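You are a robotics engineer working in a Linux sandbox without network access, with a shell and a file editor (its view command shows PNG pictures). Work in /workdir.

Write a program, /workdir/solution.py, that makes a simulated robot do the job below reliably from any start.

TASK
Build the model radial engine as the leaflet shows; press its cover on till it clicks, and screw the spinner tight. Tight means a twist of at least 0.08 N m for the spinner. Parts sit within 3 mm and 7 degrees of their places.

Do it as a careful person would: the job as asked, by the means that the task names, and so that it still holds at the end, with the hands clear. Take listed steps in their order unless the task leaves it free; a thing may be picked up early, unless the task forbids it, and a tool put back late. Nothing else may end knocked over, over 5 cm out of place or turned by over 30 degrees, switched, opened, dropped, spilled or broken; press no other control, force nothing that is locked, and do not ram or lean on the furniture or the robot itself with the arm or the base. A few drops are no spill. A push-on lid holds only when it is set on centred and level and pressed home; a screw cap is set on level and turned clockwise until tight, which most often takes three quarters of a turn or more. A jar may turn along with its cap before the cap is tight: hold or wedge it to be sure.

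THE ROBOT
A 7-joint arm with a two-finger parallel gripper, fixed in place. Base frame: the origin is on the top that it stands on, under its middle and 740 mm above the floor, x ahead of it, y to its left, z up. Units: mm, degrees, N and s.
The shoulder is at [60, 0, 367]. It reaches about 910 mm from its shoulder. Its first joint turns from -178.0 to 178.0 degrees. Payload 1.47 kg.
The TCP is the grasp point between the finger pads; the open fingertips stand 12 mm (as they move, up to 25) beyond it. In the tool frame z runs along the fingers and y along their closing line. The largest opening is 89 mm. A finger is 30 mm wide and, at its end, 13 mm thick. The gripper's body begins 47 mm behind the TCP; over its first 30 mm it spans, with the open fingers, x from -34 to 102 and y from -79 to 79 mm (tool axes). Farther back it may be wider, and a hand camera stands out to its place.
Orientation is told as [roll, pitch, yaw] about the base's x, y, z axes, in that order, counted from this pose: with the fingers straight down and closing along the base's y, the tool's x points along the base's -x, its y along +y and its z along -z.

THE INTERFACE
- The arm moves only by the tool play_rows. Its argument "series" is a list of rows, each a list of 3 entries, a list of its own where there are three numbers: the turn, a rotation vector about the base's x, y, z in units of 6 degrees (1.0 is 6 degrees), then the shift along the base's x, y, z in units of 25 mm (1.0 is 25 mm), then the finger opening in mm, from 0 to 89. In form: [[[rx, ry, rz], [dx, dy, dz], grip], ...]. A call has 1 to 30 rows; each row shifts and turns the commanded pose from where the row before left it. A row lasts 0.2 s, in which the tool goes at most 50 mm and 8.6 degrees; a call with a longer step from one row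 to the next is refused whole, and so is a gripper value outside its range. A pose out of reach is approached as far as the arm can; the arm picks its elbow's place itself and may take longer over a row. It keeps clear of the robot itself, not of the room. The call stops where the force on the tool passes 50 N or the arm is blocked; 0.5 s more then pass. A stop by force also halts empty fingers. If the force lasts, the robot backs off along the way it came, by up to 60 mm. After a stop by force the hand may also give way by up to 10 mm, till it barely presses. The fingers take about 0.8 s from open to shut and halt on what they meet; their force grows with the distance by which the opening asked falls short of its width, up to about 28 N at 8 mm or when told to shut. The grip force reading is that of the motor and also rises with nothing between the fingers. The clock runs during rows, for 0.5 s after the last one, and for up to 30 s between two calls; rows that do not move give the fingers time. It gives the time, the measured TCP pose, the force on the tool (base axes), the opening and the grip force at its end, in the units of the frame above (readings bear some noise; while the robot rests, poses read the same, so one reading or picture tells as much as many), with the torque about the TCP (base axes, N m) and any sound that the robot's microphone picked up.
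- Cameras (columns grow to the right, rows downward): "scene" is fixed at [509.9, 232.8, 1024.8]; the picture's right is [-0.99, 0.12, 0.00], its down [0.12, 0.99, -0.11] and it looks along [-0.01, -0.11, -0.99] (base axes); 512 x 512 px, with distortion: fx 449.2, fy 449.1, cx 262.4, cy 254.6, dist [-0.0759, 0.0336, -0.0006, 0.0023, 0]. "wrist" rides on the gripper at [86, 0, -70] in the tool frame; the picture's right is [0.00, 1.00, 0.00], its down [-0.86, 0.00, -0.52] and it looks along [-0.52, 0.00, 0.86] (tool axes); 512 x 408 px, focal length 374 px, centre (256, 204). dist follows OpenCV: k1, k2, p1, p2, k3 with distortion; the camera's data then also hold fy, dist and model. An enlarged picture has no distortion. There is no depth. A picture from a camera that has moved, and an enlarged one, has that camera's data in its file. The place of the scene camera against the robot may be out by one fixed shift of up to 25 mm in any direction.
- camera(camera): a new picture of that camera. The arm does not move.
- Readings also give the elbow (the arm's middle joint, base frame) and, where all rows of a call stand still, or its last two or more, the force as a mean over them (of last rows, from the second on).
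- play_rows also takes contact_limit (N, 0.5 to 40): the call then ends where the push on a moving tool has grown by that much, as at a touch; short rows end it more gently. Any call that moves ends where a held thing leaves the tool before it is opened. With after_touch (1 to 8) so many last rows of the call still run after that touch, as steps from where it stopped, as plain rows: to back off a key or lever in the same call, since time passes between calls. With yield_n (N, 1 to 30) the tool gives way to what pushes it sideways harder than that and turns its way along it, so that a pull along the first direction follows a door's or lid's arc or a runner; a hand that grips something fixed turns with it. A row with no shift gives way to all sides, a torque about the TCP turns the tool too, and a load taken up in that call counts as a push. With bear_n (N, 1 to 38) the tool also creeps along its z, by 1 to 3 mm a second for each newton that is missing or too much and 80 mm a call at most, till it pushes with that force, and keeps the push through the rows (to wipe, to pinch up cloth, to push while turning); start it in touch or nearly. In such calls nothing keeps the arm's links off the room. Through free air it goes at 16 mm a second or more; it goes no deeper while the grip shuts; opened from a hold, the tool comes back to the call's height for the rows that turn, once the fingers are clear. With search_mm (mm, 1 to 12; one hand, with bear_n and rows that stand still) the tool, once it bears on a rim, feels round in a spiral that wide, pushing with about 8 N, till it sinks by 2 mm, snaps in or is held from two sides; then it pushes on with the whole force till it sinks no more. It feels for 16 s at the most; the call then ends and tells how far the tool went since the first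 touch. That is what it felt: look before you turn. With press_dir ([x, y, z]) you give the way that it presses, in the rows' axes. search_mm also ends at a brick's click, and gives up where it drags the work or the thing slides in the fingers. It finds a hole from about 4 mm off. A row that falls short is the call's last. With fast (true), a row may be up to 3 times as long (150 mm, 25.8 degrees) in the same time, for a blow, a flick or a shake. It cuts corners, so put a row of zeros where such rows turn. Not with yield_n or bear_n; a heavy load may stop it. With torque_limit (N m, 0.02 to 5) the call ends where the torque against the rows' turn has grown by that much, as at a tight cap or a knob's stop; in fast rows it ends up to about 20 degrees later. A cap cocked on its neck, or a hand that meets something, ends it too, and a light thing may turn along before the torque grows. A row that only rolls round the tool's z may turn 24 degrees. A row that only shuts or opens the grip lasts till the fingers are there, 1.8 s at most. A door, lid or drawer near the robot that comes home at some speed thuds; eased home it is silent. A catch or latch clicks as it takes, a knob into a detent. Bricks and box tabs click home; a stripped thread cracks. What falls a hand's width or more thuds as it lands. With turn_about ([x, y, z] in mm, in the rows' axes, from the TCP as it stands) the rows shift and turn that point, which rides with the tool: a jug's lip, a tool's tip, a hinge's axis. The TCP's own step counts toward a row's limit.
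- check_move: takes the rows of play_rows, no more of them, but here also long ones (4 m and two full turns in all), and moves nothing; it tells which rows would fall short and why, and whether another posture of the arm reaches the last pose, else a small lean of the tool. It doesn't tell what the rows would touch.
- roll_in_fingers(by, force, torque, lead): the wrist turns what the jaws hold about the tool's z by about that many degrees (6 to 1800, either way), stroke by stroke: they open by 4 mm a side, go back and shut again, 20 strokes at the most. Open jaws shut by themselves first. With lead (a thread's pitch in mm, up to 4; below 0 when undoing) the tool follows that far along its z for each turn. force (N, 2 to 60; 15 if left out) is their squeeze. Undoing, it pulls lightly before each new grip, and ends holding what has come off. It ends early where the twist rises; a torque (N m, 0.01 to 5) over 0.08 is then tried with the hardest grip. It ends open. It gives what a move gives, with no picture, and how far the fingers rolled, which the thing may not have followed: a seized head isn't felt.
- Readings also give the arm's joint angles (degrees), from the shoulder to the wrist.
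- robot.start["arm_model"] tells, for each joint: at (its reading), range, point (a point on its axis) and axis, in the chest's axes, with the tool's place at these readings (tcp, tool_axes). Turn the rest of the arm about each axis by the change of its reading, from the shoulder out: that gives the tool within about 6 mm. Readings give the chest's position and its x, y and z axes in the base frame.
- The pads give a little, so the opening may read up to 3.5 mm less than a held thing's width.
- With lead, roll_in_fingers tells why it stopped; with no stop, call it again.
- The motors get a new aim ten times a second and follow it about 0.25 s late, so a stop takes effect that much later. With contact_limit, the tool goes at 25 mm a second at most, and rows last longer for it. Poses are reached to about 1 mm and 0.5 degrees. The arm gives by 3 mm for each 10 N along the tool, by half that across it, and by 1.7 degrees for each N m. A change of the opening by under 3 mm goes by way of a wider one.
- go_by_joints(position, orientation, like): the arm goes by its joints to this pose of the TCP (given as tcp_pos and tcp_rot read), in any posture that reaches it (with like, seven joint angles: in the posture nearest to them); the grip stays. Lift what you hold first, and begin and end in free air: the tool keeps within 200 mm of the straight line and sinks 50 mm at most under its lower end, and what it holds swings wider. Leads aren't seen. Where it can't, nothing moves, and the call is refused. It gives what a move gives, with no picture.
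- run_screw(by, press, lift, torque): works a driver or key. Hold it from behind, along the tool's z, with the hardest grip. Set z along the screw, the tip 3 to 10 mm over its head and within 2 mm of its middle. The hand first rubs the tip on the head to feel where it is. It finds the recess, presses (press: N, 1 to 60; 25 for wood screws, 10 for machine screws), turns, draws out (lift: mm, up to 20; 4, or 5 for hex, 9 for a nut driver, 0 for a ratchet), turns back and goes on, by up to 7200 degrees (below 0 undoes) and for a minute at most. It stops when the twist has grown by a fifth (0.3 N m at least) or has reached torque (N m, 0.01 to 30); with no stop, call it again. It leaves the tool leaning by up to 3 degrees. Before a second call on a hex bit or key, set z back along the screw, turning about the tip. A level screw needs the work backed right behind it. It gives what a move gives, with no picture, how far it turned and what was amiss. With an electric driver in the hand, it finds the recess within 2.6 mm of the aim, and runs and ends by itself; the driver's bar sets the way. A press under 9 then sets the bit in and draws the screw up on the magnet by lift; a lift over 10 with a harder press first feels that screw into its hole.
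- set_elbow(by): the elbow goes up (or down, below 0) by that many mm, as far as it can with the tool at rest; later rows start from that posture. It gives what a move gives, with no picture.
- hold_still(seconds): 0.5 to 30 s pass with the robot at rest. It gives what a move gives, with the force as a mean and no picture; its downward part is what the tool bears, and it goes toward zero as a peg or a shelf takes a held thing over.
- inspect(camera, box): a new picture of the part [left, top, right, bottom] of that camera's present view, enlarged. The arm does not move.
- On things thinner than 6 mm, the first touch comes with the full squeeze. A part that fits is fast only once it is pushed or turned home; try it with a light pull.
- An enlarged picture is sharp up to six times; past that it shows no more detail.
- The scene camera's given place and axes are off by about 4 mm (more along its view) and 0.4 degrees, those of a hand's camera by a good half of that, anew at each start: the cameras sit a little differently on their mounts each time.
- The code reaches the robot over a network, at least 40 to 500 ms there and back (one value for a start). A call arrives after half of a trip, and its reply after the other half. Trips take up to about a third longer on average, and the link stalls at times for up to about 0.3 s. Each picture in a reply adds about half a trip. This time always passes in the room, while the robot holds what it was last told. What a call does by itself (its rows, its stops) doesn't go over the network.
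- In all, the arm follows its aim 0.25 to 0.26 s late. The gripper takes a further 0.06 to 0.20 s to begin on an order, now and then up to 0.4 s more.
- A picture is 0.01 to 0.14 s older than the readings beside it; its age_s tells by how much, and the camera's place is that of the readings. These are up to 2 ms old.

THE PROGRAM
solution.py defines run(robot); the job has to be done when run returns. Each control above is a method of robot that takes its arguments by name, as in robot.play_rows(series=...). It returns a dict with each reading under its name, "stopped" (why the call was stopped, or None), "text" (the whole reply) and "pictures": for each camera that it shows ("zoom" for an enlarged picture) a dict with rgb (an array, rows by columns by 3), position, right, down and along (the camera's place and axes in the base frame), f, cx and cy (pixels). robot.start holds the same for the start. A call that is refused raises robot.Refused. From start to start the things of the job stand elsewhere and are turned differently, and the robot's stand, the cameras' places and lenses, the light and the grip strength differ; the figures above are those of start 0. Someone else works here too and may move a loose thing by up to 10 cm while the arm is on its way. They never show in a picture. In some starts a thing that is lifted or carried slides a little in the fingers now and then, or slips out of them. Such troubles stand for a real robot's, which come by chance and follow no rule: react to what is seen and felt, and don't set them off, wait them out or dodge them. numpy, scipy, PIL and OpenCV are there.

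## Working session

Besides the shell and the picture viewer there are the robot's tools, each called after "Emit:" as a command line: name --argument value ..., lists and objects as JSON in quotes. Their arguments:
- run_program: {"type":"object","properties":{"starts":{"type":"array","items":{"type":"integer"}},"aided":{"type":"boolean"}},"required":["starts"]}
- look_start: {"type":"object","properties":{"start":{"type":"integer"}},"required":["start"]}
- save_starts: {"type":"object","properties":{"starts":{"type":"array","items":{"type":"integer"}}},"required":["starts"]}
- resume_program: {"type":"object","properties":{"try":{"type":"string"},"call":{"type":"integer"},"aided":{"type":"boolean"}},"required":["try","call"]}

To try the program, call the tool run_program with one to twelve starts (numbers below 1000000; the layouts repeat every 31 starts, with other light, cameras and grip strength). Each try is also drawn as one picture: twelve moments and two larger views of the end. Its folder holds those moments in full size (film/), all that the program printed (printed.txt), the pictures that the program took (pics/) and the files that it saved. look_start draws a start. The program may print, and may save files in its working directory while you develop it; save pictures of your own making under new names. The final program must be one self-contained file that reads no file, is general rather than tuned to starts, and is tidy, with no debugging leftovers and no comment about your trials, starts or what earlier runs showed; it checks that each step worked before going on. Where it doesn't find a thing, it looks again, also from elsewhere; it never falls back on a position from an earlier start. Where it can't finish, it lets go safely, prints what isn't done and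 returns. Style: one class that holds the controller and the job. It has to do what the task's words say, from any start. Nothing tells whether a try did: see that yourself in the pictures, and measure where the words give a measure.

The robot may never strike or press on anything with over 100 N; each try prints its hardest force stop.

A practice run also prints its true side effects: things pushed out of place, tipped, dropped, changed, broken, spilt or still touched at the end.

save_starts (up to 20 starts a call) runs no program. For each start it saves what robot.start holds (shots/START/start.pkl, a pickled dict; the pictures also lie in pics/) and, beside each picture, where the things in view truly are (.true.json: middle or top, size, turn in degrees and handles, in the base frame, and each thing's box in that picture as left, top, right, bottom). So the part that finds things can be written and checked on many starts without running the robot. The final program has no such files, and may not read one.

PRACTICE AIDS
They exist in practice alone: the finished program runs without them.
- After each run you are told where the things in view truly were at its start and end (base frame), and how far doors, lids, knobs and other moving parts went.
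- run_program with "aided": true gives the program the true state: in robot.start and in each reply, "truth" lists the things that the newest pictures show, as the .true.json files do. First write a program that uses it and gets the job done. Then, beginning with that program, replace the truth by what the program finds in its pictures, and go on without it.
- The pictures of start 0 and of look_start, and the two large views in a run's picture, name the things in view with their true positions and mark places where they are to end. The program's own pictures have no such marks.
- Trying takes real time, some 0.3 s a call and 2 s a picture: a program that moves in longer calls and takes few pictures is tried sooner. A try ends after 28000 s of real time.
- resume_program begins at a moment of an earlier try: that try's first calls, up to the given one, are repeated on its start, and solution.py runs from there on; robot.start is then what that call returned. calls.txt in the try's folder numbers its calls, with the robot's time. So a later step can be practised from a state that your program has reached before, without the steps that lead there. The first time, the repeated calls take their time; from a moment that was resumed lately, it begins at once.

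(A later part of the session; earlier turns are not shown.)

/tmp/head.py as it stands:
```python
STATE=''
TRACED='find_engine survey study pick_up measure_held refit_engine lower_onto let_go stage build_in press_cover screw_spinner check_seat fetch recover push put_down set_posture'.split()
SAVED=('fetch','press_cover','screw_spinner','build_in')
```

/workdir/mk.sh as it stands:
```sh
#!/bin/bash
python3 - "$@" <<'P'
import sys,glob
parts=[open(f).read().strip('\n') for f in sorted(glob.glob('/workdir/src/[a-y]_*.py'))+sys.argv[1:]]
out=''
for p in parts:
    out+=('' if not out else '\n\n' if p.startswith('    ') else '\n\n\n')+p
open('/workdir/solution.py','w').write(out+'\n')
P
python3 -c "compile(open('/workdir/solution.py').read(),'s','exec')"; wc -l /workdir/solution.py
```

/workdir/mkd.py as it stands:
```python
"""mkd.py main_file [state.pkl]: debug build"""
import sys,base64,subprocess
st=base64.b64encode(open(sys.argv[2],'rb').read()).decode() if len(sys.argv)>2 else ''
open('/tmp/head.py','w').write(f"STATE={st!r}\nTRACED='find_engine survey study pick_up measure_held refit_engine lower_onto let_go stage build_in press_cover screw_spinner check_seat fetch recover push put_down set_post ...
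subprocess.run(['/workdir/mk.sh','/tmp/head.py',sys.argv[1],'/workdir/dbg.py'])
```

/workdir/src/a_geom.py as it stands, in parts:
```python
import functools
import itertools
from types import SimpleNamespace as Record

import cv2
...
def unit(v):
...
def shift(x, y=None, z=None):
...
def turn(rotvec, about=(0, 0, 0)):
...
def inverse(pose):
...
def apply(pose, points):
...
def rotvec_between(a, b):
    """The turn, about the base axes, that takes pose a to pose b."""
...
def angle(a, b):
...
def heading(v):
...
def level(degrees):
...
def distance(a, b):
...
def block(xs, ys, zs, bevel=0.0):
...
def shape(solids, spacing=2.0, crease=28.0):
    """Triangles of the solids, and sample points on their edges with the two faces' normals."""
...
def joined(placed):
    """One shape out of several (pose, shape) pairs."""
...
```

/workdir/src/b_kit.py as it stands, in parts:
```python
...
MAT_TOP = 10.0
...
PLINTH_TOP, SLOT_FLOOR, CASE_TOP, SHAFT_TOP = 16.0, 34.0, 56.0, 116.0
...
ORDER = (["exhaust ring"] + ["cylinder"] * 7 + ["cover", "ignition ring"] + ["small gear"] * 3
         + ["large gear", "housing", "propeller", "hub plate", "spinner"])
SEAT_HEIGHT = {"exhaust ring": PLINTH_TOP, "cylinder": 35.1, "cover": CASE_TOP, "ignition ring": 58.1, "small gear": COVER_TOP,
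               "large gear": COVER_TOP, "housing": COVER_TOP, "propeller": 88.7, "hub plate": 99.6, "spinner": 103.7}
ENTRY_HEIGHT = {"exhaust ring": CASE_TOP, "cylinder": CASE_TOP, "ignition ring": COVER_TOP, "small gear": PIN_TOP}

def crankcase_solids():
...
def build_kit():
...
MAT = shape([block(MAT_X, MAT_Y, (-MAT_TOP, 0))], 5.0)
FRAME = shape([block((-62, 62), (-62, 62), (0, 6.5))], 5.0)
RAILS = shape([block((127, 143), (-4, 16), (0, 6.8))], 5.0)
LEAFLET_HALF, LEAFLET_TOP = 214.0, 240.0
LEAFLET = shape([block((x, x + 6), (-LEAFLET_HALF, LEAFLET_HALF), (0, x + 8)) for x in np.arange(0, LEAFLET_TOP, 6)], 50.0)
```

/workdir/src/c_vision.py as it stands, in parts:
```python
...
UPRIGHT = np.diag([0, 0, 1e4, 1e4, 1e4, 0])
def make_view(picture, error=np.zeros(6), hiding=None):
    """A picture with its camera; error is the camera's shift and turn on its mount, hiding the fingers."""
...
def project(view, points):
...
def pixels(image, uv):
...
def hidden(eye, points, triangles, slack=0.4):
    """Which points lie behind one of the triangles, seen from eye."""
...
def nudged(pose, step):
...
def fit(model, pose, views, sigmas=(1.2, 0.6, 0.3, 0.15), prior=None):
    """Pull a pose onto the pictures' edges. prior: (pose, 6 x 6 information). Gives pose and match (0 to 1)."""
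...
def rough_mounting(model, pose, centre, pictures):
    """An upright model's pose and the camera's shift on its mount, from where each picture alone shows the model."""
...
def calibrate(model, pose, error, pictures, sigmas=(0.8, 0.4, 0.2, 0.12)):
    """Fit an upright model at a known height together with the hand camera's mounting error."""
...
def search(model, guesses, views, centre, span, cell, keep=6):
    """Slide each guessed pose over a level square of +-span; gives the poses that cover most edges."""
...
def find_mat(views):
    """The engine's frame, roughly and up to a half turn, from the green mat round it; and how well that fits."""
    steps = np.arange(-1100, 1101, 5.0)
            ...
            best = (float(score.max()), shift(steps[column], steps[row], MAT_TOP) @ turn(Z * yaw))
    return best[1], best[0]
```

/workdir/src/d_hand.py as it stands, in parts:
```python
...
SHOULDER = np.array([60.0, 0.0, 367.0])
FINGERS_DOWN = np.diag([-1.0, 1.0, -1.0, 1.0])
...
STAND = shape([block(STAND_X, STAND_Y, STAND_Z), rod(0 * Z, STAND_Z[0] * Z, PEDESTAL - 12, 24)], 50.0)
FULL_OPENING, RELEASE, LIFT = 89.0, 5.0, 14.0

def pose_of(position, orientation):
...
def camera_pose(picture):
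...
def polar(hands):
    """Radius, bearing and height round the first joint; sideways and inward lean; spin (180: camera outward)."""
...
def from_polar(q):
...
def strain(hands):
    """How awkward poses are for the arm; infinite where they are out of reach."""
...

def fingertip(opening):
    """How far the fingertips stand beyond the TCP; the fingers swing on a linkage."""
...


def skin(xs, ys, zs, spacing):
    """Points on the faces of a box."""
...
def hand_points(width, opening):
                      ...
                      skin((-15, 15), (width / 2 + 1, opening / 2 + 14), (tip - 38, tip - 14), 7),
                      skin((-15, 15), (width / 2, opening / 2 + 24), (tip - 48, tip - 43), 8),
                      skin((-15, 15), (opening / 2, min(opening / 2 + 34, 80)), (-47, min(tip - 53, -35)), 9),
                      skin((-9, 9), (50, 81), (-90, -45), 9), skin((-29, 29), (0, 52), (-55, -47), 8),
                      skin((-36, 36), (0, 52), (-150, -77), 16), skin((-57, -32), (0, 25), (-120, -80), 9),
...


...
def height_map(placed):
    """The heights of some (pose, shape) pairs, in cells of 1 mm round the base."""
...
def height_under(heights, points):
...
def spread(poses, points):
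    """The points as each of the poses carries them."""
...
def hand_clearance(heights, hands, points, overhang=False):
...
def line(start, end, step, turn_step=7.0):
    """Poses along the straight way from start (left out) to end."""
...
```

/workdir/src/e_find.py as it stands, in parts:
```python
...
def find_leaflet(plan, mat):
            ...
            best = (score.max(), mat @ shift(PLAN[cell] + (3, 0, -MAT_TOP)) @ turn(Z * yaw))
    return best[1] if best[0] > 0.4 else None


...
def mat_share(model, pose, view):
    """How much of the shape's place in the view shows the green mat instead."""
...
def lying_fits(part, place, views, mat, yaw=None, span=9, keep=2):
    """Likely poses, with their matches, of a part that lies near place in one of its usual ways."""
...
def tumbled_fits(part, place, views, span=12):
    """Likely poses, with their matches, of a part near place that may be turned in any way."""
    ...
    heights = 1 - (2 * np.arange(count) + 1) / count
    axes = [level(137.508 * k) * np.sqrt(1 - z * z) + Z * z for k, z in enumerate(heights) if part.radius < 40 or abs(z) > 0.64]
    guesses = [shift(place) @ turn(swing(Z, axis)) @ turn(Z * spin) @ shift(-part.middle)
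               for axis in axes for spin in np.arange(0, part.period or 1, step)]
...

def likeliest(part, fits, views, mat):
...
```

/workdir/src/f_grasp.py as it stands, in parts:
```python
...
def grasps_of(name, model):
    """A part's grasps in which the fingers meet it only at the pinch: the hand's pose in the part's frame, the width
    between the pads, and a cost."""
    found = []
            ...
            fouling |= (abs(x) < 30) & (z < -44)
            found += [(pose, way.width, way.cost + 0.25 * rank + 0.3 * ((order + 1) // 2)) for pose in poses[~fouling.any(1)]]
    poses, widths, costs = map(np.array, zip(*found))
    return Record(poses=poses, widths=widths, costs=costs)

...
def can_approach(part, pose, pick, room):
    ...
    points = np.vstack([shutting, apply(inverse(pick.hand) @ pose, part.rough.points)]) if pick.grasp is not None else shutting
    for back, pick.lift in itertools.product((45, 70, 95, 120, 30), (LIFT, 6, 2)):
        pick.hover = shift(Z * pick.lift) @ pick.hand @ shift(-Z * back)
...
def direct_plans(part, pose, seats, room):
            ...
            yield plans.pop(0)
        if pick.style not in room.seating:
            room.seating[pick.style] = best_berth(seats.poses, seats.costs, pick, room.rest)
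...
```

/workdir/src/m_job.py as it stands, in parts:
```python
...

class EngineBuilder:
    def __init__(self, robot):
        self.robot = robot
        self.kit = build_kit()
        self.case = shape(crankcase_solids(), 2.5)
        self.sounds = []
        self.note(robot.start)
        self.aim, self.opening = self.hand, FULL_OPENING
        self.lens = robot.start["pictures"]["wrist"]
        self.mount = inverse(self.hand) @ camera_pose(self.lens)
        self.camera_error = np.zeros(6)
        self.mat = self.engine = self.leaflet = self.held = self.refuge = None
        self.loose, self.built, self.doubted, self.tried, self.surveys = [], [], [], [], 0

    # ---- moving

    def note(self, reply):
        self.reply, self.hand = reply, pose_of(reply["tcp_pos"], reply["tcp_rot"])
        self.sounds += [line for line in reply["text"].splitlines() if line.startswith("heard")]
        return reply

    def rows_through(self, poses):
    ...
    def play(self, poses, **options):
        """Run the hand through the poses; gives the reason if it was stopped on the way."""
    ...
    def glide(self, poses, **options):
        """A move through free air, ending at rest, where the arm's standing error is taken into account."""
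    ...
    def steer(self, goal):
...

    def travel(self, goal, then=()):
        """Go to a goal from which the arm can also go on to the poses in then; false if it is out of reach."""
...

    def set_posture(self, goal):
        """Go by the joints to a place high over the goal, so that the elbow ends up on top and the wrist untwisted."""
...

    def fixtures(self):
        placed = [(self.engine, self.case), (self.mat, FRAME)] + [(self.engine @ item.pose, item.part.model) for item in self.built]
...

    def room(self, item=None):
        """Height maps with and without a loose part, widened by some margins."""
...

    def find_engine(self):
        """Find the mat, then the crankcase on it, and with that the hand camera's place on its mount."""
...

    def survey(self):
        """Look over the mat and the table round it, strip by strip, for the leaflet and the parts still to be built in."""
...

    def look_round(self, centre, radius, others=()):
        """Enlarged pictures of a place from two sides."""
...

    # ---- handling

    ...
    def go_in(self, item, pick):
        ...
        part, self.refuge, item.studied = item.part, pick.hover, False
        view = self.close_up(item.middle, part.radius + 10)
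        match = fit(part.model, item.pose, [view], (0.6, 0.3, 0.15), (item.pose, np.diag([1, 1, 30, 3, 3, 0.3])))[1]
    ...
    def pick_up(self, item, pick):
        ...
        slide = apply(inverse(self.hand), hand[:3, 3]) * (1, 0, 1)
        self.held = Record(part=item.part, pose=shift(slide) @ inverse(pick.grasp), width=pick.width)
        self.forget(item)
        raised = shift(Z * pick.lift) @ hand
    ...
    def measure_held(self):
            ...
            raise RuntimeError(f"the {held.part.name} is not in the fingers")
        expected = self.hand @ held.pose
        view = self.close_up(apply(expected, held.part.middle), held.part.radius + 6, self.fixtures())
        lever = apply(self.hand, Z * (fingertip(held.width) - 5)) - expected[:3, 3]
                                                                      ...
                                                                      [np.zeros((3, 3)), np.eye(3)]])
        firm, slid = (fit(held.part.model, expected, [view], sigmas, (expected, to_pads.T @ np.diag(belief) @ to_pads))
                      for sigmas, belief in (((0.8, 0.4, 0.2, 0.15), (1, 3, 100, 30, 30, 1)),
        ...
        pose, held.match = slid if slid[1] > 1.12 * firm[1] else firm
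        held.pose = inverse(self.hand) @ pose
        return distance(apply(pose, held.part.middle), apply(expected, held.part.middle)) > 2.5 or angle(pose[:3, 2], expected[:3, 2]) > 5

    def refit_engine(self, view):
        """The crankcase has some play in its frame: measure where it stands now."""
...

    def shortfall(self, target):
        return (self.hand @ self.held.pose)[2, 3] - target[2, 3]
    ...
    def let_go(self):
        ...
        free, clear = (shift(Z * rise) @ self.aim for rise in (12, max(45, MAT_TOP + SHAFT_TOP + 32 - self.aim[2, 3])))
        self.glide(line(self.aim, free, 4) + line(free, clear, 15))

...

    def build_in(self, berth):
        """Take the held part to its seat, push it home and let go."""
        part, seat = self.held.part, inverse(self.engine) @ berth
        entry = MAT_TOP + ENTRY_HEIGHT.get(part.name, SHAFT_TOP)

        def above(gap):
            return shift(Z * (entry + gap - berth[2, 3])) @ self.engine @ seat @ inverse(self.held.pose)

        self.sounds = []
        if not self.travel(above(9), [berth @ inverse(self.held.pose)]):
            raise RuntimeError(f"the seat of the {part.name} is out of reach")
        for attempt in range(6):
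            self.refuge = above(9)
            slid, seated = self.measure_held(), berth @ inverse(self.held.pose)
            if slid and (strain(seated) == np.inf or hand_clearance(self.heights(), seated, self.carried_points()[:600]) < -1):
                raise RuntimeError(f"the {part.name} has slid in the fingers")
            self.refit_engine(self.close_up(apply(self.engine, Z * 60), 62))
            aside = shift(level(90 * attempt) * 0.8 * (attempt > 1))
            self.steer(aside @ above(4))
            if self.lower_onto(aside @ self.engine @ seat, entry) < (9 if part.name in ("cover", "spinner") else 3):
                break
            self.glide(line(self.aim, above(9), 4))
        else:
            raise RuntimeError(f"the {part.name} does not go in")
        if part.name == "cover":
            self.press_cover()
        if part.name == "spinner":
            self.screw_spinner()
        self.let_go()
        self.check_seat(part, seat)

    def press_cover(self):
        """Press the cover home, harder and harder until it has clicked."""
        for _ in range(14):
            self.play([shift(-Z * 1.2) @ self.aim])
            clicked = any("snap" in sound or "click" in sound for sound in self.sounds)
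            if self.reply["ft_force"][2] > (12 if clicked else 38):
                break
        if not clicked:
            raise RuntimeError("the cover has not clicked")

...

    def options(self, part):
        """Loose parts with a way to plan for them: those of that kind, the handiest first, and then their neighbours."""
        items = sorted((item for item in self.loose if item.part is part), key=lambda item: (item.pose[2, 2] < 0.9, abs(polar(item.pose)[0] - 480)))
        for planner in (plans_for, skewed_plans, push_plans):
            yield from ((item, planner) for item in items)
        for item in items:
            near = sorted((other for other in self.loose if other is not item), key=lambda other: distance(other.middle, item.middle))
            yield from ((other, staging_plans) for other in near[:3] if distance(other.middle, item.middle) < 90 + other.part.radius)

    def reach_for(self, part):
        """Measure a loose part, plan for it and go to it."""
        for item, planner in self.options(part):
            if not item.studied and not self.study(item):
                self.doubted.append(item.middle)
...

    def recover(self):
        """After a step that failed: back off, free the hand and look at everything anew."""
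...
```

View /tmp/a.jpg

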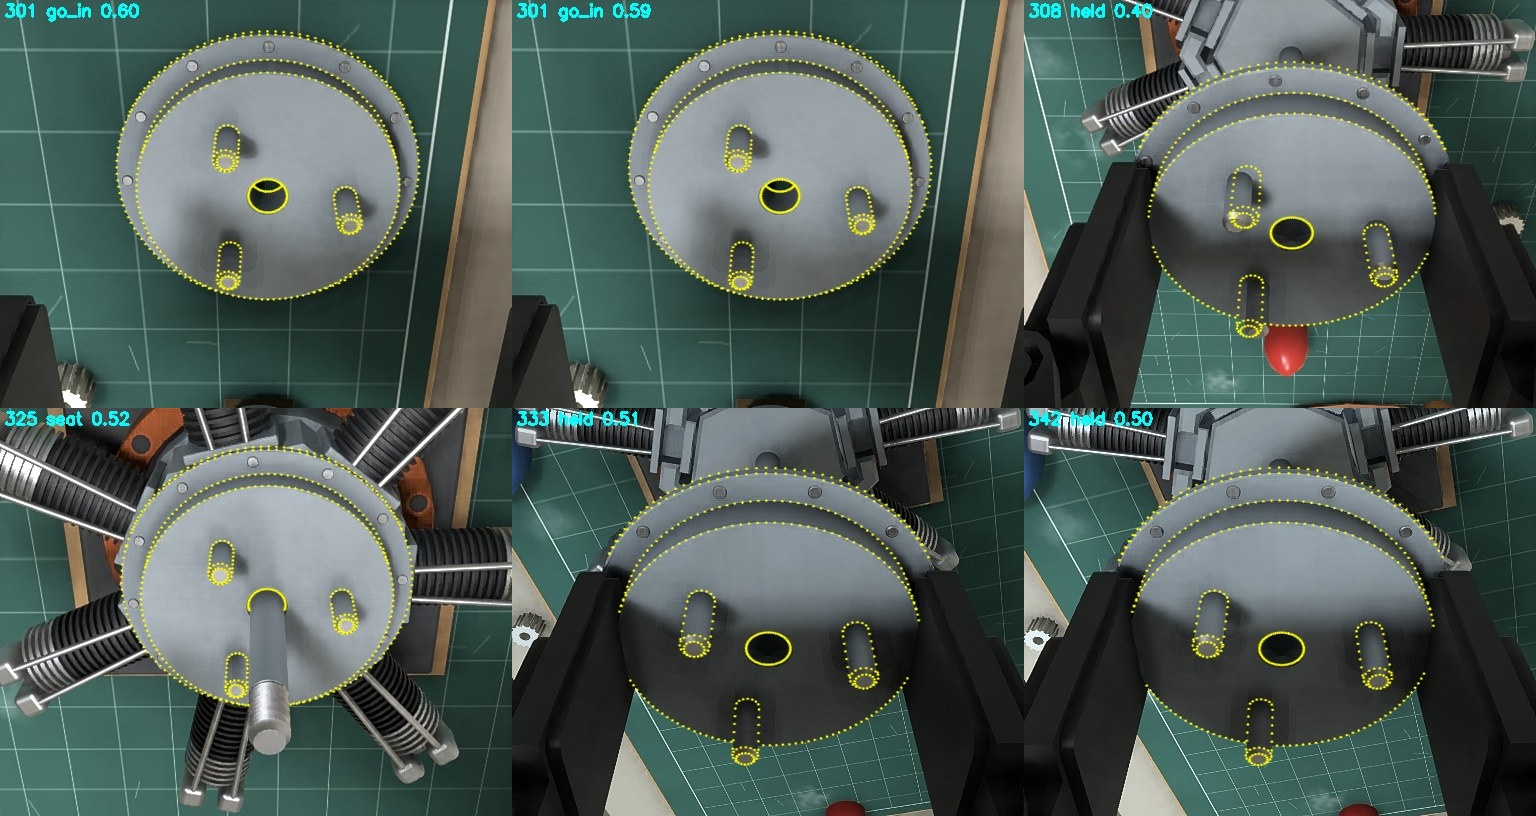

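```bash
cd /workdir
python3 - <<'E'
def sub(p,a,b,n=1):
    s=open(p).read(); assert s.count(a)>=1,(p,a); open(p,'w').write(s.replace(a,b) if n==0 else s.replace(a,b,n))
H='/workdir/src/d_hand.py'
sub(H,'''FULL_OPENING, RELEASE''','''MAST = np.array([-85.0, 175.0])
FULL_OPENING, RELEASE''')
sub(H,'''def fingertip(opening):''','''def arm_of(start):
    """The arm's joint axes and its hand in the base frame, at known readings of the joints."""
    model, chest = start["arm_model"], np.array(start["chest position"])
    hand = shift(chest + model["tcp"])
    hand[:3, :3] = np.array(model["tool_axes"]).T
    return Record(at=np.array(model["at"]), points=chest + model["point"], axes=unit(model["axis"]), hand=hand)


def elbow_path(arm, joints, hands):
    """Where the elbow and the bend of the forearm go while the hand follows the poses with the least motion of the joints."""
    turns, path = np.array(joints) - arm.at, []
    for hand in np.repeat(hands, 2, axis=0):
        links = np.array(list(itertools.accumulate(map(turn, arm.axes * turns[:, None], arm.points), np.matmul)))
        points, axes = spread(links, arm.points[:, None])[:, 0], np.einsum("nij,nj->ni", links[:, :3, :3], arm.axes)
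        now = links[-1] @ arm.hand
        jacobian = np.vstack([np.cross(axes, now[:3, 3] - points).T / 1000, axes.T])
        miss = np.r_[np.degrees((hand - now)[:3, 3] / 1000), rotvec_between(now, hand)]
        turns = turns + jacobian.T @ np.linalg.solve(jacobian @ jacobian.T + 1e-5 * np.eye(6), miss)
        path += [points[3], points[4] - 342.5 * axes[4]]
    return np.array(path)


def fingertip(opening):''')
sub(H,'''                      skin((-15, 15), (width / 2, opening / 2 + 24), (tip - 48, tip - 43), 8),
                      skin((-15, 15), (opening / 2, min(opening / 2 + 34, 80)), (-47, min(tip - 53, -35)), 9),
''','''                      skin((-15, 15), (width / 2, opening / 2 + 34), (tip - 44, tip - 40), 7),
                      skin((-15, 15), (opening / 2, opening / 2 + 42), (-50, tip - 46), 8),
''')
K='/workdir/src/b_kit.py'
sub(K,'''LEAFLET_HALF, LEAFLET_TOP = 214.0, 240.0''','''WALL_X, LEAFLET_HALF, LEAFLET_TOP = 485.0, 214.0, 240.0
WALL = shape([block((WALL_X - 15, 1500), (-1000, 1000), (0, 1500))], 500.0)''')
G='/workdir/src/f_grasp.py'
sub(G,'''found += [(pose, way.width, way.cost + 0.25 * rank + 0.3 * ((order + 1) // 2)) for pose in poses[~fouling.any(1)]]
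    poses, widths, costs = map(np.array, zip(*found))
    return Record(poses=poses, widths=widths, costs=costs)''','''cost = way.cost + 0.25 * rank + 0.3 * ((order + 1) // 2)
            found += [(pose, way.width, cost, way.cost < 2) for pose in poses[~fouling.any(1)]]
    poses, widths, costs, firm = map(np.array, zip(*found))
    return Record(poses=poses, widths=widths, costs=costs, firm=firm)''')
sub(G,'''between the pads, and a cost."""''','''between the pads, a cost, and whether the grasp is firm enough for building the part in."""''')
sub(G,'''        if pick.style not in room.seating:''','''        if not part.grasps.firm[pick.style]:
            continue
        if pick.style not in room.seating:''')
E
cat > t12.py <<'E'
from dev import *
D=pickle.load(open('runs/031_start2/ik.pkl','rb')); arm=arm_of({'arm_model':D['model'],'chest position':D['chest']})
err=[]
for d in D['data']:
    out=[d['aim']]
    for r in d['rows']: out.append(nudged(out[-1],np.r_[np.array(r[1])*25,np.array(r[0])*6]))
    t=time.time(); p=elbow_path(arm,d['q0'],out[1:]); err.append(distance(p[-2],d['e1']))
print(np.sort(err).round(),time.time()-t)
st=pickle.load(open('shots/6/start.pkl','rb')); arm=arm_of(st)
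print(elbow_path(arm,[52.7, -52.4, -46.6, 175.3, -32.1, 56.6, -95.0],[pose_of([234.5, 87.8, 182.0],[-0.7, 10.0, -43.2])]))
E
python3 t12.py
```

```text
[ 1.  1.  1.  1.  1.  1.  1.  1.  1.  1.  1.  2.  2.  2.  2.  2.  2.  2.  2.  2.  2.  2.  2.  3.  3.  3.  3.  3.  3.  3.  3.  3.  3.  3.  3.  3.  3.
  3.  3.  3.  3.  3.  3.  3.  3.  3.  3.  3.  3.  4.  4.  4.  4.  4.  4.  4.  4.  4.  4.  4.  5.  5.  5.  5.  5.  5.  5.  5.  6.  6.  6.  7.  7.  7.
  7.  7.  9. 10. 11. 12. 14. 14. 45. 54. 70.] 0.005106687545776367
[[ -37.   -190.37  574.38]
 [  24.26 -202.67  620.3 ]
 [ -36.67 -190.17  574.72]
 [  24.67 -202.32  620.6 ]]
```

```bash
cd /workdir && cat > main5.py <<'E'
def main(j):
    j.engine=j.mat=shift(300,-350,10)@turn(Z*-135); j.leaflet=j.engine@shift(215,0,-10)
    arm=arm_of(j.robot.start)
    j.set_posture(from_polar([400,-50,300,0,0,180]))
    for r in (320,280,250,230,215,200,190,180):
        way=line(j.aim,from_polar([r,-50,260,0,0,180]),5)
        e=elbow_path(arm,j.reply['joint angles'],way)[-2]
        c=j.robot.check_move(series=j.rows_through(way))['text'][:80]
        why=j.play(way,contact_limit=6)
        print(r,c,why,e.round(),j.reply['elbow'],round(distance(j.reply['elbow'][:2],MAST)),[l for l in j.reply['text'].split('\n') if 'leant' in l or 'press' in l])
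        if why: break
    j.robot.camera(camera='scene')
E
python3 mkd.py main5.py
```

```text
1766 /workdir/solution.py
```

Emit:
run_program --starts '[11]'

```text
start 11: the program crashed; ended at 0 s after 0 calls; force stops 0; side effects: none; picture: runs/033_start11/film.png
truly, at the start (base frame, mm): exhaust ring middle [381.0, -597.0, 16.0], turned 135.0 degrees; finned cylinder middle [240.0, -404.0, 21.0], turned 144.0 degrees; finned cylinder middle [119.0, -393.0, 21.0], turned 130.0 degrees; finned cylinder middle [61.0, -293.0, 21.0], turned -113.0 degrees; finned cylinder middle [413.0, -494.0, 21.0], turned -103.0 degrees; finned cylinder middle [235.0, -144.0, 21.0], turned -53.0 degrees; finned cylinder middle [104.0, -202.0, 21.0], turned 173.0 degrees; ignition ring middle [517.0, -563.0, 16.0], turned 53.0 degrees; large gear middle [415.0, -404.0, 15.0], turned -94.0 degrees; small gear middle [621.0, -424.0, 5.0], turned -176.0 degrees; small gear middle [276.0, -229.0, 15.0], turned -167.0 degrees; small gear middle [188.0, -307.0, 15.0], turned 71.0 degrees; gear housing middle [530.0, -384.0, 22.0], turned 63.0 degrees; propeller middle [358.0, -246.0, 16.0], turned -40.0 degrees; hub plate middle [220.0, -453.0, 19.0], turned 135.0 degrees; crankcase cover middle [282.0, -490.0, 21.0], turned 142.0 degrees
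truly, at the end (base frame, mm): exhaust ring middle [381.0, -597.0, 16.0], turned 135.0 degrees; finned cylinder middle [240.0, -404.0, 21.0], turned 144.0 degrees; finned cylinder middle [119.0, -393.0, 21.0], turned 130.0 degrees; finned cylinder middle [61.0, -293.0, 21.0], turned -113.0 degrees; finned cylinder middle [413.0, -494.0, 21.0], turned -103.0 degrees; finned cylinder middle [235.0, -144.0, 21.0], turned -53.0 degrees; finned cylinder middle [104.0, -202.0, 21.0], turned 173.0 degrees; ignition ring middle [517.0, -563.0, 16.0], turned 53.0 degrees; large gear middle [415.0, -404.0, 15.0], turned -94.0 degrees; small gear middle [621.0, -424.0, 5.0], turned -176.0 degrees; small gear middle [276.0, -229.0, 15.0], turned -167.0 degrees; small gear middle [188.0, -307.0, 15.0], turned 71.0 degrees; gear housing middle [530.0, -384.0, 22.0], turned 63.0 degrees; propeller middle [358.0, -246.0, 16.0], turned -40.0 degrees; hub plate middle [220.0, -453.0, 19.0], turned 135.0 degrees; crankcase cover middle [282.0, -490.0, 21.0], turned 142.0 degrees
Traceback (most recent call last):
  File "solution.py", line 1701, in <module>
    _fit,_locate=fit,locate
                     ^^^^^^
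NameError: name 'locate' is not defined. Did you mean: 'locals'?
```

```bash
cd /workdir && for r in runs/030*; do awk '/> fetch/{p=$NF} /heard/{sub(/.*heard/,"heard");print p, substr($0,1,40)}' $r/log.txt; done | sort | uniq -c; grep -h roll_in runs/030_start10[13]/log.txt | cut -c1-520
```

```text
     10 cover heard: snap
      1 cover heard: snap hardest press of base, trunk
      2 gear heard: thud
[ 616 1094.7]        roll_in_fingers 0 {'by': 720, 'force': 15, 'torque': 0.12, 'lead': 1.1} |  p [470.1, 170.5, 142.8] F [-0.3, -0.8, -0.8] w 38.3 mean force: [0.09, 0.1, 0.17] fingers rolled: 720.0 strokes: 6
[ 617 1130.0]        roll_in_fingers 0 {'by': 720, 'force': 15, 'torque': 0.12, 'lead': 1.1} | the twist at the wrist rose to the torqu p [470.7, 170.5, 140.8] F [0.2, -0.2, -0.2] w 38.9 mean force: [-0.11, 0.11, -0.07] fingers rolled: 354.0 strokes: 5 stopped: the twist at the wrist rose to the torque asked for
[ 651 1323.4]        roll_in_fingers 0 {'by': 720, 'force': 15, 'torque': 0.12, 'lead': 1.1} |  p [470.0, 169.9, 142.9] F [-0.8, -1.1, 0.6] w 38.7 mean force: [-0.07, 0.15, -0.22] fingers rolled: 720.0 strokes: 5
[ 652 1359.0]        roll_in_fingers 0 {'by': 720, 'force': 15, 'torque': 0.12, 'lead': 1.1} | the twist at the wrist rose to the torqu p [470.4, 169.8, 142.0] F [0.5, -0.2, -0.3] w 38.7 mean force: [0.17, -0.01, -0.01] fingers rolled: 332.0 strokes: 4 stopped: the twist at the wrist rose to the torque asked for
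```

```bash
cd /workdir && cat > ed.py <<'E'
def sub(p,a,b):
    p='/workdir/'+p; s=open(p).read(); assert s.count(a)==1,(p,s.count(a),a); open(p,'w').write(s.replace(a,b))
def cut(p,a,z,b):
    p='/workdir/'+p; s=open(p).read(); i=s.index(a); k=s.index(z,i) if z else len(s); open(p,'w').write(s[:i]+b+s[k:])
E
python3 - <<'E'
from ed import *
J='src/m_job.py'
cut(J,'    def __init__','    # ---- moving','''    def __init__(self, robot):
        self.robot = robot
        self.kit = build_kit()
        self.case = shape(crankcase_solids(), 2.5)
        self.arm = arm_of(robot.start)
        self.fastened = set()
        self.note(robot.start)
        self.aim, self.opening = self.hand, FULL_OPENING
        self.lens = robot.start["pictures"]["wrist"]
        self.mount = inverse(self.hand) @ camera_pose(self.lens)
        self.camera_error = np.zeros(6)
        self.mat = self.engine = self.leaflet = self.posts = self.sights = None
        self.held = self.handled = self.refuge = None
        self.loose, self.built, self.doubted, self.tried, self.surveys = [], [], [], [], 0

''')
sub(J,'''        self.sounds += [line for line in reply["text"].splitlines() if line.startswith("heard")]
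''','''        if re.search("heard.*(snap|click)", reply["text"]) and self.handled is self.kit["cover"]:
            self.fastened.add("cover")
''')
sub('src/a_geom.py','import itertools\n','import itertools\nimport re\n')
cut(J,'    def travel(','    def set_posture','''    def elbow_room(self, poses):
        """How far the elbow would stay from the wall behind the leaflet on the way through the poses."""
        return WALL_X - ELBOW_RADIUS - apply(inverse(self.engine), elbow_path(self.arm, self.reply["joint angles"], poses))[:, 0].max()

    def travel(self, goal, then=()):
        """Go to a goal from which the arm can also go on to the poses in then; false if it is out of reach."""
        twist = max(abs(self.reply["joint angles"][2]), abs(self.reply["joint angles"][4]))
        route = self.route(goal)
        cramped = self.elbow_room([*route, *then]) < 60
        if cramped or (twist > 65 and self.held is None) or not self.in_reach(route, then):
            if twist < 12 and not cramped:
                return False
            self.set_posture(goal)
            route = self.route(goal)
            if self.elbow_room([*route, *then]) < 25 or not self.in_reach(route, then):
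                return False
        self.glide(route)
        return True

''')
sub('src/d_hand.py','MAST = np.array([-85.0, 175.0])\n','MAST, ELBOW_RADIUS = np.array([-85.0, 175.0]), 75.0\n')
cut(J,'    def fixtures(','    def room(','''    def assembly(self):
        """The engine as far as it is built, as (pose, shape) pairs."""
        return [(self.engine, self.case)] + [(self.engine @ item.pose, item.part.model) for item in self.built]

    def fixtures(self):
        return self.assembly() + [(self.mat, FRAME), (self.leaflet, LEAFLET)]

    def heights(self, without=None):
        loose = [(item.pose, item.part.model) for item in self.loose if item is not without]
        return height_map([(self.mat, MAT), (self.mat, RAILS), (self.mat, WALL)] + self.fixtures() + loose)

''')
cut(J,'    def find_engine(','    def survey(','''    def measure_case(self, frame, attempt):
        """Find the crankcase near the mat's frame, and with it the hand camera's place on its mount; gives the match."""
        centre = apply(frame, Z * CASE_TOP)
        bearing = heading(centre - SHOULDER) + (0, 15, -15)[attempt]
        view = self.close_up(centre, 125 + 35 * attempt)
        guesses = [frame @ turn(Z * (quarter + off)) for quarter in range(0, 360, 90) for off in range(-6, 7, 3)]
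        poses = search(self.case, guesses, [view], centre, 50 + 30 * attempt, 1.5)
        self.engine, _ = max((fit(self.case, pose, [view], prior=(pose, UPRIGHT)) for pose in poses), key=lambda entry: entry[1])
        self.mat, self.leaflet = self.engine, self.engine @ shift(200, 0, -MAT_TOP)
        centre, pictures = apply(self.engine, Z * CASE_TOP), [view.picture]
        for way, slant, reach in ((-100, 30, 200), (-30, 40, 170), (30, 10, 190), (100, 30, 220)):
            if self.travel(self.sighting(centre, bearing + way, slant, reach)):
                pictures.append(self.close_up(centre, 68).picture)
        self.engine, self.camera_error, match = calibrate(self.case, *rough_mounting(self.case, self.engine, centre, pictures), pictures)
        self.mat = self.engine
        return match

    def find_engine(self):
        """Find the mat, then the crankcase on it, and choose two viewpoints for watching over the work."""
        size = self.robot.start["pictures"]["scene"]["rgb"].shape[1::-1]
        views = [make_view(self.robot.inspect(camera="scene", box=[0, 0, *size])["pictures"]["zoom"])]
        for attempt in range(3):
            frame = find_mat(views)
            overhead = self.sighting(apply(frame, Z * CASE_TOP), heading(frame[:3, 3] - SHOULDER), 5, 330 + 50 * attempt)
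            self.set_posture(overhead)
            self.glide(line(self.aim, overhead, 30))
            views.append(make_view(self.robot.camera(camera="wrist")["pictures"]["wrist"]))
            if self.measure_case(frame, attempt) > 0.3:
                centre = apply(self.engine, Z * 50)
                self.posts = [self.sighting(centre, heading(centre - SHOULDER) + way, 22, 290, 6) for way in (-60, 60)]
                self.sights = self.look_at_engine()[0]
                return
        raise RuntimeError("the crankcase is not found")

    def look_at_engine(self, centre=None, radius=0):
        """Pictures of the whole engine from its two viewpoints, and enlarged ones of the ball round centre."""
        wholes, details, self.opening = [None, None], [], FULL_OPENING
        for k in np.argsort([np.linalg.norm(rotvec_between(self.aim, post)) for post in self.posts]):
            if not self.travel(self.posts[k]):
                raise RuntimeError("the engine's viewpoint is out of reach")
            wholes[k] = self.close_up(apply(self.engine, Z * 50), 105)
            details += [self.close_up(centre, radius, self.assembly())] if radius else []
        self.refit_engine(wholes)
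        for view in wholes:
            view.engine = self.engine
        return wholes, details

''')
sub('src/c_vision.py','''from the green mat round it; and how well that fits."""''','''from the green mat round it."""''')
sub('src/c_vision.py','''    return best[1], best[0]''','''    return best[1]''')
cut(J,'    def look_round(','    # ---- handling','''    def look_round(self, centre, radius):
        """Enlarged pictures of a place from two sides."""
        views, self.opening = [], FULL_OPENING
        for hand in self.viewpoints(centre, max(185, 3.2 * radius)):
            if self.travel(hand):
                views.append(self.close_up(centre, radius + 14, self.assembly()))
        if not views:
            raise RuntimeError("no view is in reach")
        return views

    def study(self, item):
        """Measure a loose part; false if it is not there."""
        part = item.part
        item.views = self.look_round(item.middle, part.radius)
        yaw = heading(item.pose[:3, 0]) if part.name in ("cylinder", "propeller") else None
        pose, match = likeliest(part, lying_fits(part, item.middle, item.views, self.mat, yaw, 15, 3), item.views, self.mat)
        if match < 1.3 * part.match or self.handled is part:
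            fits = [(pose, match + 0.03)] + tumbled_fits(part, item.middle, item.views, 18)
            pose, match = likeliest(part, fits, item.views, self.mat)
            match -= 0.03 * (pose is fits[0][0])
        doubts = sum(distance(item.middle, place) < 14 for place in self.doubted)
        item.studied = match > part.match * 0.85 ** min(doubts, 2) and mat_share(part.model, pose, item.views[0]) < 0.3
        if item.studied:
            item.pose, item.middle = pose, apply(pose, part.middle)
        return item.studied

    def search_engine(self, part):
        """Look for a part that has come to lie on the engine, where that has changed since the last step."""
        wholes = self.look_at_engine()[0]
        changes = [changed(now, before) for now, before in zip(wholes, self.sights)]
        for place in lumps(part, wholes, changes, height_map([(self.mat, MAT)] + self.assembly())):
            views = self.look_round(place, part.radius + 6)
            fits = [(pose, match, agreement(part, pose, wholes, changes, self.assembly()))
                    for pose, match in tumbled_fits(part, place, views, max(12, part.radius / 3))]
            pose, match, agreed = max(fits, key=lambda entry: entry[1] + 0.4 * entry[2])
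            if match > 0.75 * part.match and agreed > 0.5:
                middle = apply(pose, part.middle)
                self.loose = [item for item in self.loose if distance(item.middle, middle) > 15]
                if not self.accept(part, pose, wholes):
                    self.loose.append(Record(part=part, pose=pose, middle=middle, views=views, studied=True))
                return

''')
sub(J,'view = self.close_up(item.middle, part.radius + 10)','view = self.close_up(item.middle, part.radius + 10, self.assembly())')
sub(J,'''        self.held = Record(part=item.part, pose=shift(slide) @ inverse(pick.grasp), width=pick.width)
''','''        self.held, self.handled = Record(part=item.part, pose=shift(slide) @ inverse(pick.grasp), width=pick.width), item.part
''')
cut(J,'        firm, slid = (fit','        held.pose = inverse(self.hand) @ pose','''        stiff, slack = (to_pads.T @ np.diag(belief) @ to_pads for belief in ((1, 3, 100, 30, 30, 1), (0.2, 3, 0.5, 3, 0.05, 1)))
        turned = [expected @ turn(Z * yaw) for yaw in (-12, -8, -4, 4, 8, 12) if held.part.period in (120, 180)]
        trials = [(expected, fine, stiff), (expected, (2.5, 1.5) + fine, slack)] + [(guess, fine, slack) for guess in turned]
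        firm, *others = [fit(held.part.model, guess, [view], sigmas, (guess, belief)) for guess, sigmas, belief in trials]
        slid = max(others, key=lambda entry: entry[1])
        pose, held.match = slid if slid[1] > 1.12 * firm[1] else firm
''')
sub(J,'''        expected = self.hand @ held.pose
        view = self.close_up(apply(expected, held.part.middle), held.part.radius + 6, self.fixtures())''','''        expected, fine = self.hand @ held.pose, (0.8, 0.4, 0.2, 0.15)
        view = self.close_up(apply(expected, held.part.middle), held.part.radius + 6, self.assembly())''')
cut(J,'    def refit_engine(','    def shortfall','''    def refit_engine(self, views):
        """The crankcase has some play in its frame, and the mat may slide: measure where it stands now."""
        rigid = joined([(np.eye(4), self.case)] + [(item.pose, item.part.model) for item in self.built if item.part.name == "cover"])
        covering = [apply(self.engine @ item.pose, item.part.model.triangles) for item in self.built if item.part.name != "cover"]
        if self.held is not None:
            covering.append(apply(self.hand @ self.held.pose, self.held.part.model.triangles))
        views = [Record(**{**vars(view), "hiding": np.vstack([view.hiding] + covering)}) for view in views]
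        belief = UPRIGHT + np.diag([2, 2, 0, 0, 0, 2])
        pose, match = fit(rigid, self.engine, views, (0.8, 0.4, 0.2, 0.15), (self.engine, belief))
        if match < 0.22 and len(views) > 1:
            guesses = [self.engine @ turn(Z * yaw) for yaw in range(-6, 7, 2)]
            poses = search(joined([(inverse(self.engine) @ p, m) for p, m in self.assembly()]), guesses, views, apply(pose, Z * 40), 20, 1.0, 2)
            fits = [fit(rigid, guess, views, prior=(guess, belief)) for guess in poses]
            pose, match = max([(pose, 1.2 * match)] + fits, key=lambda entry: entry[1])
        self.engine = pose
        if distance(pose[:3, 3], self.mat[:3, 3]) > 4:
            self.mat = pose

''')
sub(J,'''        self.glide(line(self.aim, free, 4) + line(free, clear, 15))''','''        self.play(line(self.aim, free, 4) + line(free, clear, 15))''')
cut(J,'    def build_in(','    def options(','''    def build_in(self, berth):
        """Take the held part to its seat, push it home and let go."""
        part, seat = self.held.part, inverse(self.engine) @ berth
        entry = MAT_TOP + ENTRY_HEIGHT.get(part.name, SHAFT_TOP)

        def above(gap):
            return shift(Z * (entry + gap - berth[2, 3])) @ self.engine @ seat @ inverse(self.held.pose)

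        if not self.travel(above(9), [berth @ inverse(self.held.pose)]):
            raise RuntimeError(f"the seat of the {part.name} is out of reach")
        for attempt in range(6):
            self.refuge = above(9)
            slid, seated = self.measure_held(), berth @ inverse(self.held.pose)
            if slid and (strain(seated) == np.inf or hand_clearance(self.heights(), seated, self.carried_points()[:600]) < -1):
                raise RuntimeError(f"the {part.name} has slid in the fingers")
            self.refit_engine([self.close_up(apply(self.engine, Z * 60), 62)])
            aside = shift(level(90 * attempt) * 0.8 * (attempt > 1))
            self.steer(aside @ above(4))
            short = self.lower_onto(aside @ self.engine @ seat, entry)
            if short < (9 if part.name in ("cover", "spinner") else 3) and (part.name != "cover" or self.press_cover()):
                break
            self.glide(line(self.aim, above(9), 4))
        else:
            raise RuntimeError(f"the {part.name} does not go in")
        if part.name == "spinner":
            self.screw_spinner()
        self.let_go()
        self.check_seat(part, shift(Z * (SEAT_HEIGHT[part.name] - seat[2, 3])) @ seat)

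    def press_cover(self):
        """Press the cover home, harder and harder; true when it has clicked."""
        for _ in range(14):
            self.play([shift(-Z * 1.2) @ self.aim])
            if self.reply["ft_force"][2] > (12 if "cover" in self.fastened else 38):
                break
        return "cover" in self.fastened

    def roll(self, degrees):
        """Turn the spinner on its thread; gives how far the fingers rolled."""
        self.note(self.robot.roll_in_fingers(by=degrees, force=15, torque=0.12 if degrees > 0 else 0.3, lead=1.1 * np.sign(degrees)))
        self.aim = self.hand
        return abs(self.reply.get("fingers rolled", degrees))

    def screw_spinner(self):
        """Take the spinner along its axis and turn it until it is tight; undo it if it binds too early."""
        top = self.hand @ self.held.pose
        coaxial = shift(*self.engine[:2, 3], top[2, 3] + 2.5 + fingertip(self.held.width)) @ turn(Z * (heading(self.hand[:3, 1]) - 90)) @ FINGERS_DOWN
        if distance(coaxial[:2, 3], self.hand[:2, 3]) > 1.2 or angle(self.hand[:3, 2], -Z) > 1.5:
            self.play([self.hand])
            self.set_fingers(self.held.width + 10, 2)
            self.glide(line(self.aim, shift(Z * 8) @ self.aim, 4) + line(shift(Z * 8) @ self.aim, shift(Z * 8) @ coaxial, 4))
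            self.steer(coaxial)
        self.refuge, rolled = shift(Z * 40) @ self.hand, 0
        for _ in range(5):
            rolled += self.roll(720)
            if "rose to the torque" in self.reply["text"] and rolled > 400:
                self.fastened.add("spinner")
                return
            if "rose to the torque" in self.reply["text"]:
                break
        self.roll(-min(rolled + 180, 1800))
        self.set_fingers(self.held.width + 10, 2)
        raise RuntimeError("the spinner is not tight")

    def accept(self, part, pose, wholes):
        """Count a part that was seen in that pose as built in if it sits in a free seat, or is fast already."""
        seats = self.seats(part)
        seat = min(seats.poses[seats.costs == 0], key=lambda seat: np.abs(apply(seat - pose, 30 * np.eye(3))).sum())
        sits = (distance(apply(pose, part.middle), apply(seat, part.middle)) < 2.4 and angle(pose[:3, 2], Z) < 5.5
                and (not part.period or angle(pose[:3, 0], seat[:3, 0]) < 5.5))
        if part.name != ORDER[len(self.built)] or not (part.name in self.fastened if part.name in ("cover", "spinner") else sits):
            return False
        if part.name == "cover":
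            seat = seat @ turn(Z * heading((inverse(seat) @ pose)[:3, 0]))
        self.built.append(Record(part=part, pose=inverse(self.engine) @ seat))
        self.sights, self.handled = wholes, None
        return True

    def check_seat(self, part, seat):
        """Look at a part that was just let go in the engine."""
        wholes, views = self.look_at_engine(apply(self.engine @ seat, part.middle), part.radius + 12)
        guesses = [shift(Z * rise) @ self.engine @ seat for rise in (0, 3, 6, 9)]
        pose, match = max((fit(part.model, guess, views, prior=(guess, np.diag([3, 3, 0.1, 0.3, 0.3, 0.05]))) for guess in guesses),
                          key=lambda entry: entry[1])
        if not ((match > 0.6 * part.match or part.name in self.fastened) and self.accept(part, pose, wholes)):
            raise RuntimeError(f"the {part.name} does not sit in its place")

''')
cut(J,'    def options(','    def reach_for','''    def options(self, part):
        """Loose parts with a way to plan for them: any on the engine, those of that kind (the handiest first), their neighbours."""
        for item in self.loose:
            if distance(item.middle[:2], self.engine[:2, 3]) < 70:
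                yield item, plans_for if item.part is part else staging_plans
        items = sorted((item for item in self.loose if item.part is part), key=lambda item: (item.pose[2, 2] < 0.9, abs(polar(item.pose)[0] - 480)))
        for planner in (plans_for, skewed_plans, push_plans):
            yield from ((item, planner) for item in items)
        for item in items:
            near = sorted((other for other in self.loose if other is not item), key=lambda other: distance(other.middle, item.middle))
            yield from ((other, staging_plans) for other in near[:3] if distance(other.middle, item.middle) < 90 + other.part.radius)

''')
cut(J,'    def recover(',None,'''    def free_hand(self):
        """Back off from where the hand is at work, and put down whatever is still between the fingers."""
        if self.refuge is not None:
            self.play(line(self.aim, self.refuge, 6))
            self.refuge = None
        if self.held is not None and self.reply["width"] > self.opening + 3:
            self.held.width = self.reply["width"]
            self.put_down()
            return True
        self.held = None
        return False

    def recover(self):
        """After a step that failed: free the hand, or else look at everything anew."""
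        if not self.free_hand():
            self.survey()
            if self.handled is not None:
                self.search_engine(self.handled)

    def step(self, part):
        """One move toward building in a part: a push, a change of grasp on the mat, or the way to its seat."""
        item, plan = self.reach_for(part)
        if plan.action == "push":
            self.push(item, plan)
            return
        self.pick_up(item, plan.pick)
        if plan.action == "seat":
            self.build_in(plan.berth)
        else:
            self.stage(plan)

    def fetch(self, name):
        """Build in one part of that name."""
        self.tried, failed, count = [], False, len(self.built)
        for _ in range(ATTEMPTS):
            try:
                if failed:
                    self.recover()
                else:
                    self.step(self.kit[name])
                failed = False
            except Exception as trouble:
                print(f"{trouble}; trying again")
                failed = True
            if len(self.built) > count:
                return
        raise RuntimeError(f"the {name} could not be built in")

    def give_up(self, trouble):
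        """Say what is left undone, let go of anything held and take the hand clear."""
        print(f"Stopped: {trouble}. Not built in: {', '.join(ORDER[len(self.built):])}.")
        try:
            self.free_hand()
        except (RuntimeError, self.robot.Refused):
            if self.held is not None:
                self.play(line(self.aim, shift(-Z * self.aim[2, 3]) @ self.aim, 3), contact_limit=4)
                self.let_go()
        self.play(line(self.aim, shift(Z * np.clip(220 - self.aim[2, 3], 0, 120)) @ self.aim, 10), contact_limit=6)

    def build(self):
        try:
            self.find_engine()
            self.survey()
            for name in ORDER:
                self.fetch(name)
            print("The engine is built, its cover has clicked and its spinner is tight.")
        except (RuntimeError, self.robot.Refused) as trouble:
            self.give_up(trouble)


def run(robot):
    EngineBuilder(robot).build()
''')
sub(J,'''

class EngineBuilder:''','''
ATTEMPTS = 30


class EngineBuilder:''')
G='src/f_grasp.py'
sub(G,'''    for back, pick.lift in itertools.product((45, 70, 95, 120, 30), (LIFT, 6, 2)):''','''    body = apply(pose, part.rough.points)
    on_engine = body[:, 2].min() > MAT_TOP + 9
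    lifts = (max(LIFT, 4 + np.max(height_under(room.rest[1], body) - body[:, 2])),) if on_engine else (LIFT, 6, 2)
    for back, pick.lift in itertools.product((45, 70, 95, 120, 30), lifts):''')
F='src/e_find.py'
sub(F,'''    axes = [level(137.508 * k) * np.sqrt(1 - z * z) + Z * z for k, z in enumerate(heights) if part.radius < 40 or abs(z) > 0.64]''',
'''    axes = [level(137.508 * k) * np.sqrt(1 - z * z) + Z * z for k, z in enumerate(heights)
            if (part.radius < 40 or abs(z) > 0.64) and (z > 0 or part.name not in REVERSIBLE)]''')
sub('src/b_kit.py','ENTRY_HEIGHT =','REVERSIBLE = ("exhaust ring", "propeller", "hub plate", "large gear", "small gear")\nENTRY_HEIGHT =')
open('/workdir/'+F,'a').write('''

def changed(now, before):
    """Where a view of the engine differs from an earlier one from the same viewpoint."""
    rays = np.dstack([*np.meshgrid(*[(np.arange(n) - c) / now.f for n, c in zip(now.rgb.shape[1::-1], now.centre)]), np.ones(now.rgb.shape[:2])]) @ now.axes
    points = now.eye + rays * (MAT_TOP + 35 - now.eye[2]) / rays[..., 2:]
    new = np.log(cv2.GaussianBlur(now.rgb.astype(np.float32), (0, 0), 1.0) + 25)
    gaps, window = [], np.ones((3, 3))
    for motion in (np.eye(4), before.engine @ inverse(now.engine)):
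        old = pixels(np.log(cv2.GaussianBlur(before.rgb.astype(np.float32), (0, 0), 1.0) + 25), project(before, apply(motion, points)))
        old += np.median(new - old, axis=(0, 1))
        gap = new - np.clip(new, cv2.erode(old, window), cv2.dilate(old, window)) + np.clip(old, cv2.erode(new, window), cv2.dilate(new, window)) - old
        gaps.append(np.abs(gap.mean(2)) + 3 * gap.std(2))
    mask = cv2.morphologyEx(np.uint8(np.minimum(*gaps) > 0.25), cv2.MORPH_OPEN, window)
    return cv2.morphologyEx(mask, cv2.MORPH_CLOSE, cv2.getStructuringElement(cv2.MORPH_ELLIPSE, (11, 11)))


def lumps(part, views, changes, heights):
    """Up to three places on the engine where both views show a change of about the part's size."""
    steps = np.arange(-100, 101, 2.5)
    grid = apply(views[0].engine, np.stack(np.meshgrid(steps, steps, np.arange(1, 135, 2.5), indexing="ij"), -1))
    filled = grid[..., 2] > height_under(heights, grid)
    for view, change in zip(views, changes):
        filled &= pixels(change, project(view, grid).reshape(len(grid), -1, 2)).reshape(filled.shape) > 0
    bulk = ConvexHull(part.rough.points).volume
    score = ndimage.uniform_filter(filled.astype(np.float32), int(part.radius * 0.8) | 1, mode="constant") * (int(part.radius * 0.8) | 1) ** 3 * 2.5 ** 3
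    found = []
    while len(found) < 3 and score.max() > 0.1 * bulk:
        place = grid[np.unravel_index(score.argmax(), score.shape)]
        for _ in range(4):
            near = np.linalg.norm(grid - place, axis=-1) < part.radius * 1.2 + 3
            place = grid[near & filled].mean(0) if (near & filled).any() else place
        score[near] = 0
        score[np.unravel_index(score.argmax(), score.shape)] = 0
        found.append(place)
    return found


def agreement(part, pose, views, changes, others):
    """How much of the part in that pose, as far as the others do not hide it, lies on the changes in the views."""
    points = apply(pose, part.rough.triangles.mean(1))
    points, hiding = np.vstack([points, apply(pose, part.rough.points)]), np.vstack([apply(p, m.triangles) for p, m in others])
    marks = [pixels(cv2.dilate(change, np.ones((5, 5))), project(view, points[~hidden(view.eye, points, hiding, 2.0)])[None]).ravel()
             for view, change in zip(views, changes)]
    return float(np.concatenate(marks).sum() / max(sum(map(len, marks)), len(points) * 0.8))
''')
E
cat mk.sh
```

```text
#!/bin/bash
python3 - "$@" <<'P'
import sys,glob
parts=[open(f).read().strip('\n') for f in sorted(glob.glob('/workdir/src/[a-y]_*.py'))+sys.argv[1:]]
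out=''
for p in parts:
    out+=('' if not out else '\n\n' if p.startswith('    ') else '\n\n\n')+p
open('/workdir/solution.py','w').write(out+'\n')
P
python3 -c "compile(open('/workdir/solution.py').read(),'s','exec')"; wc -l /workdir/solution.py
```

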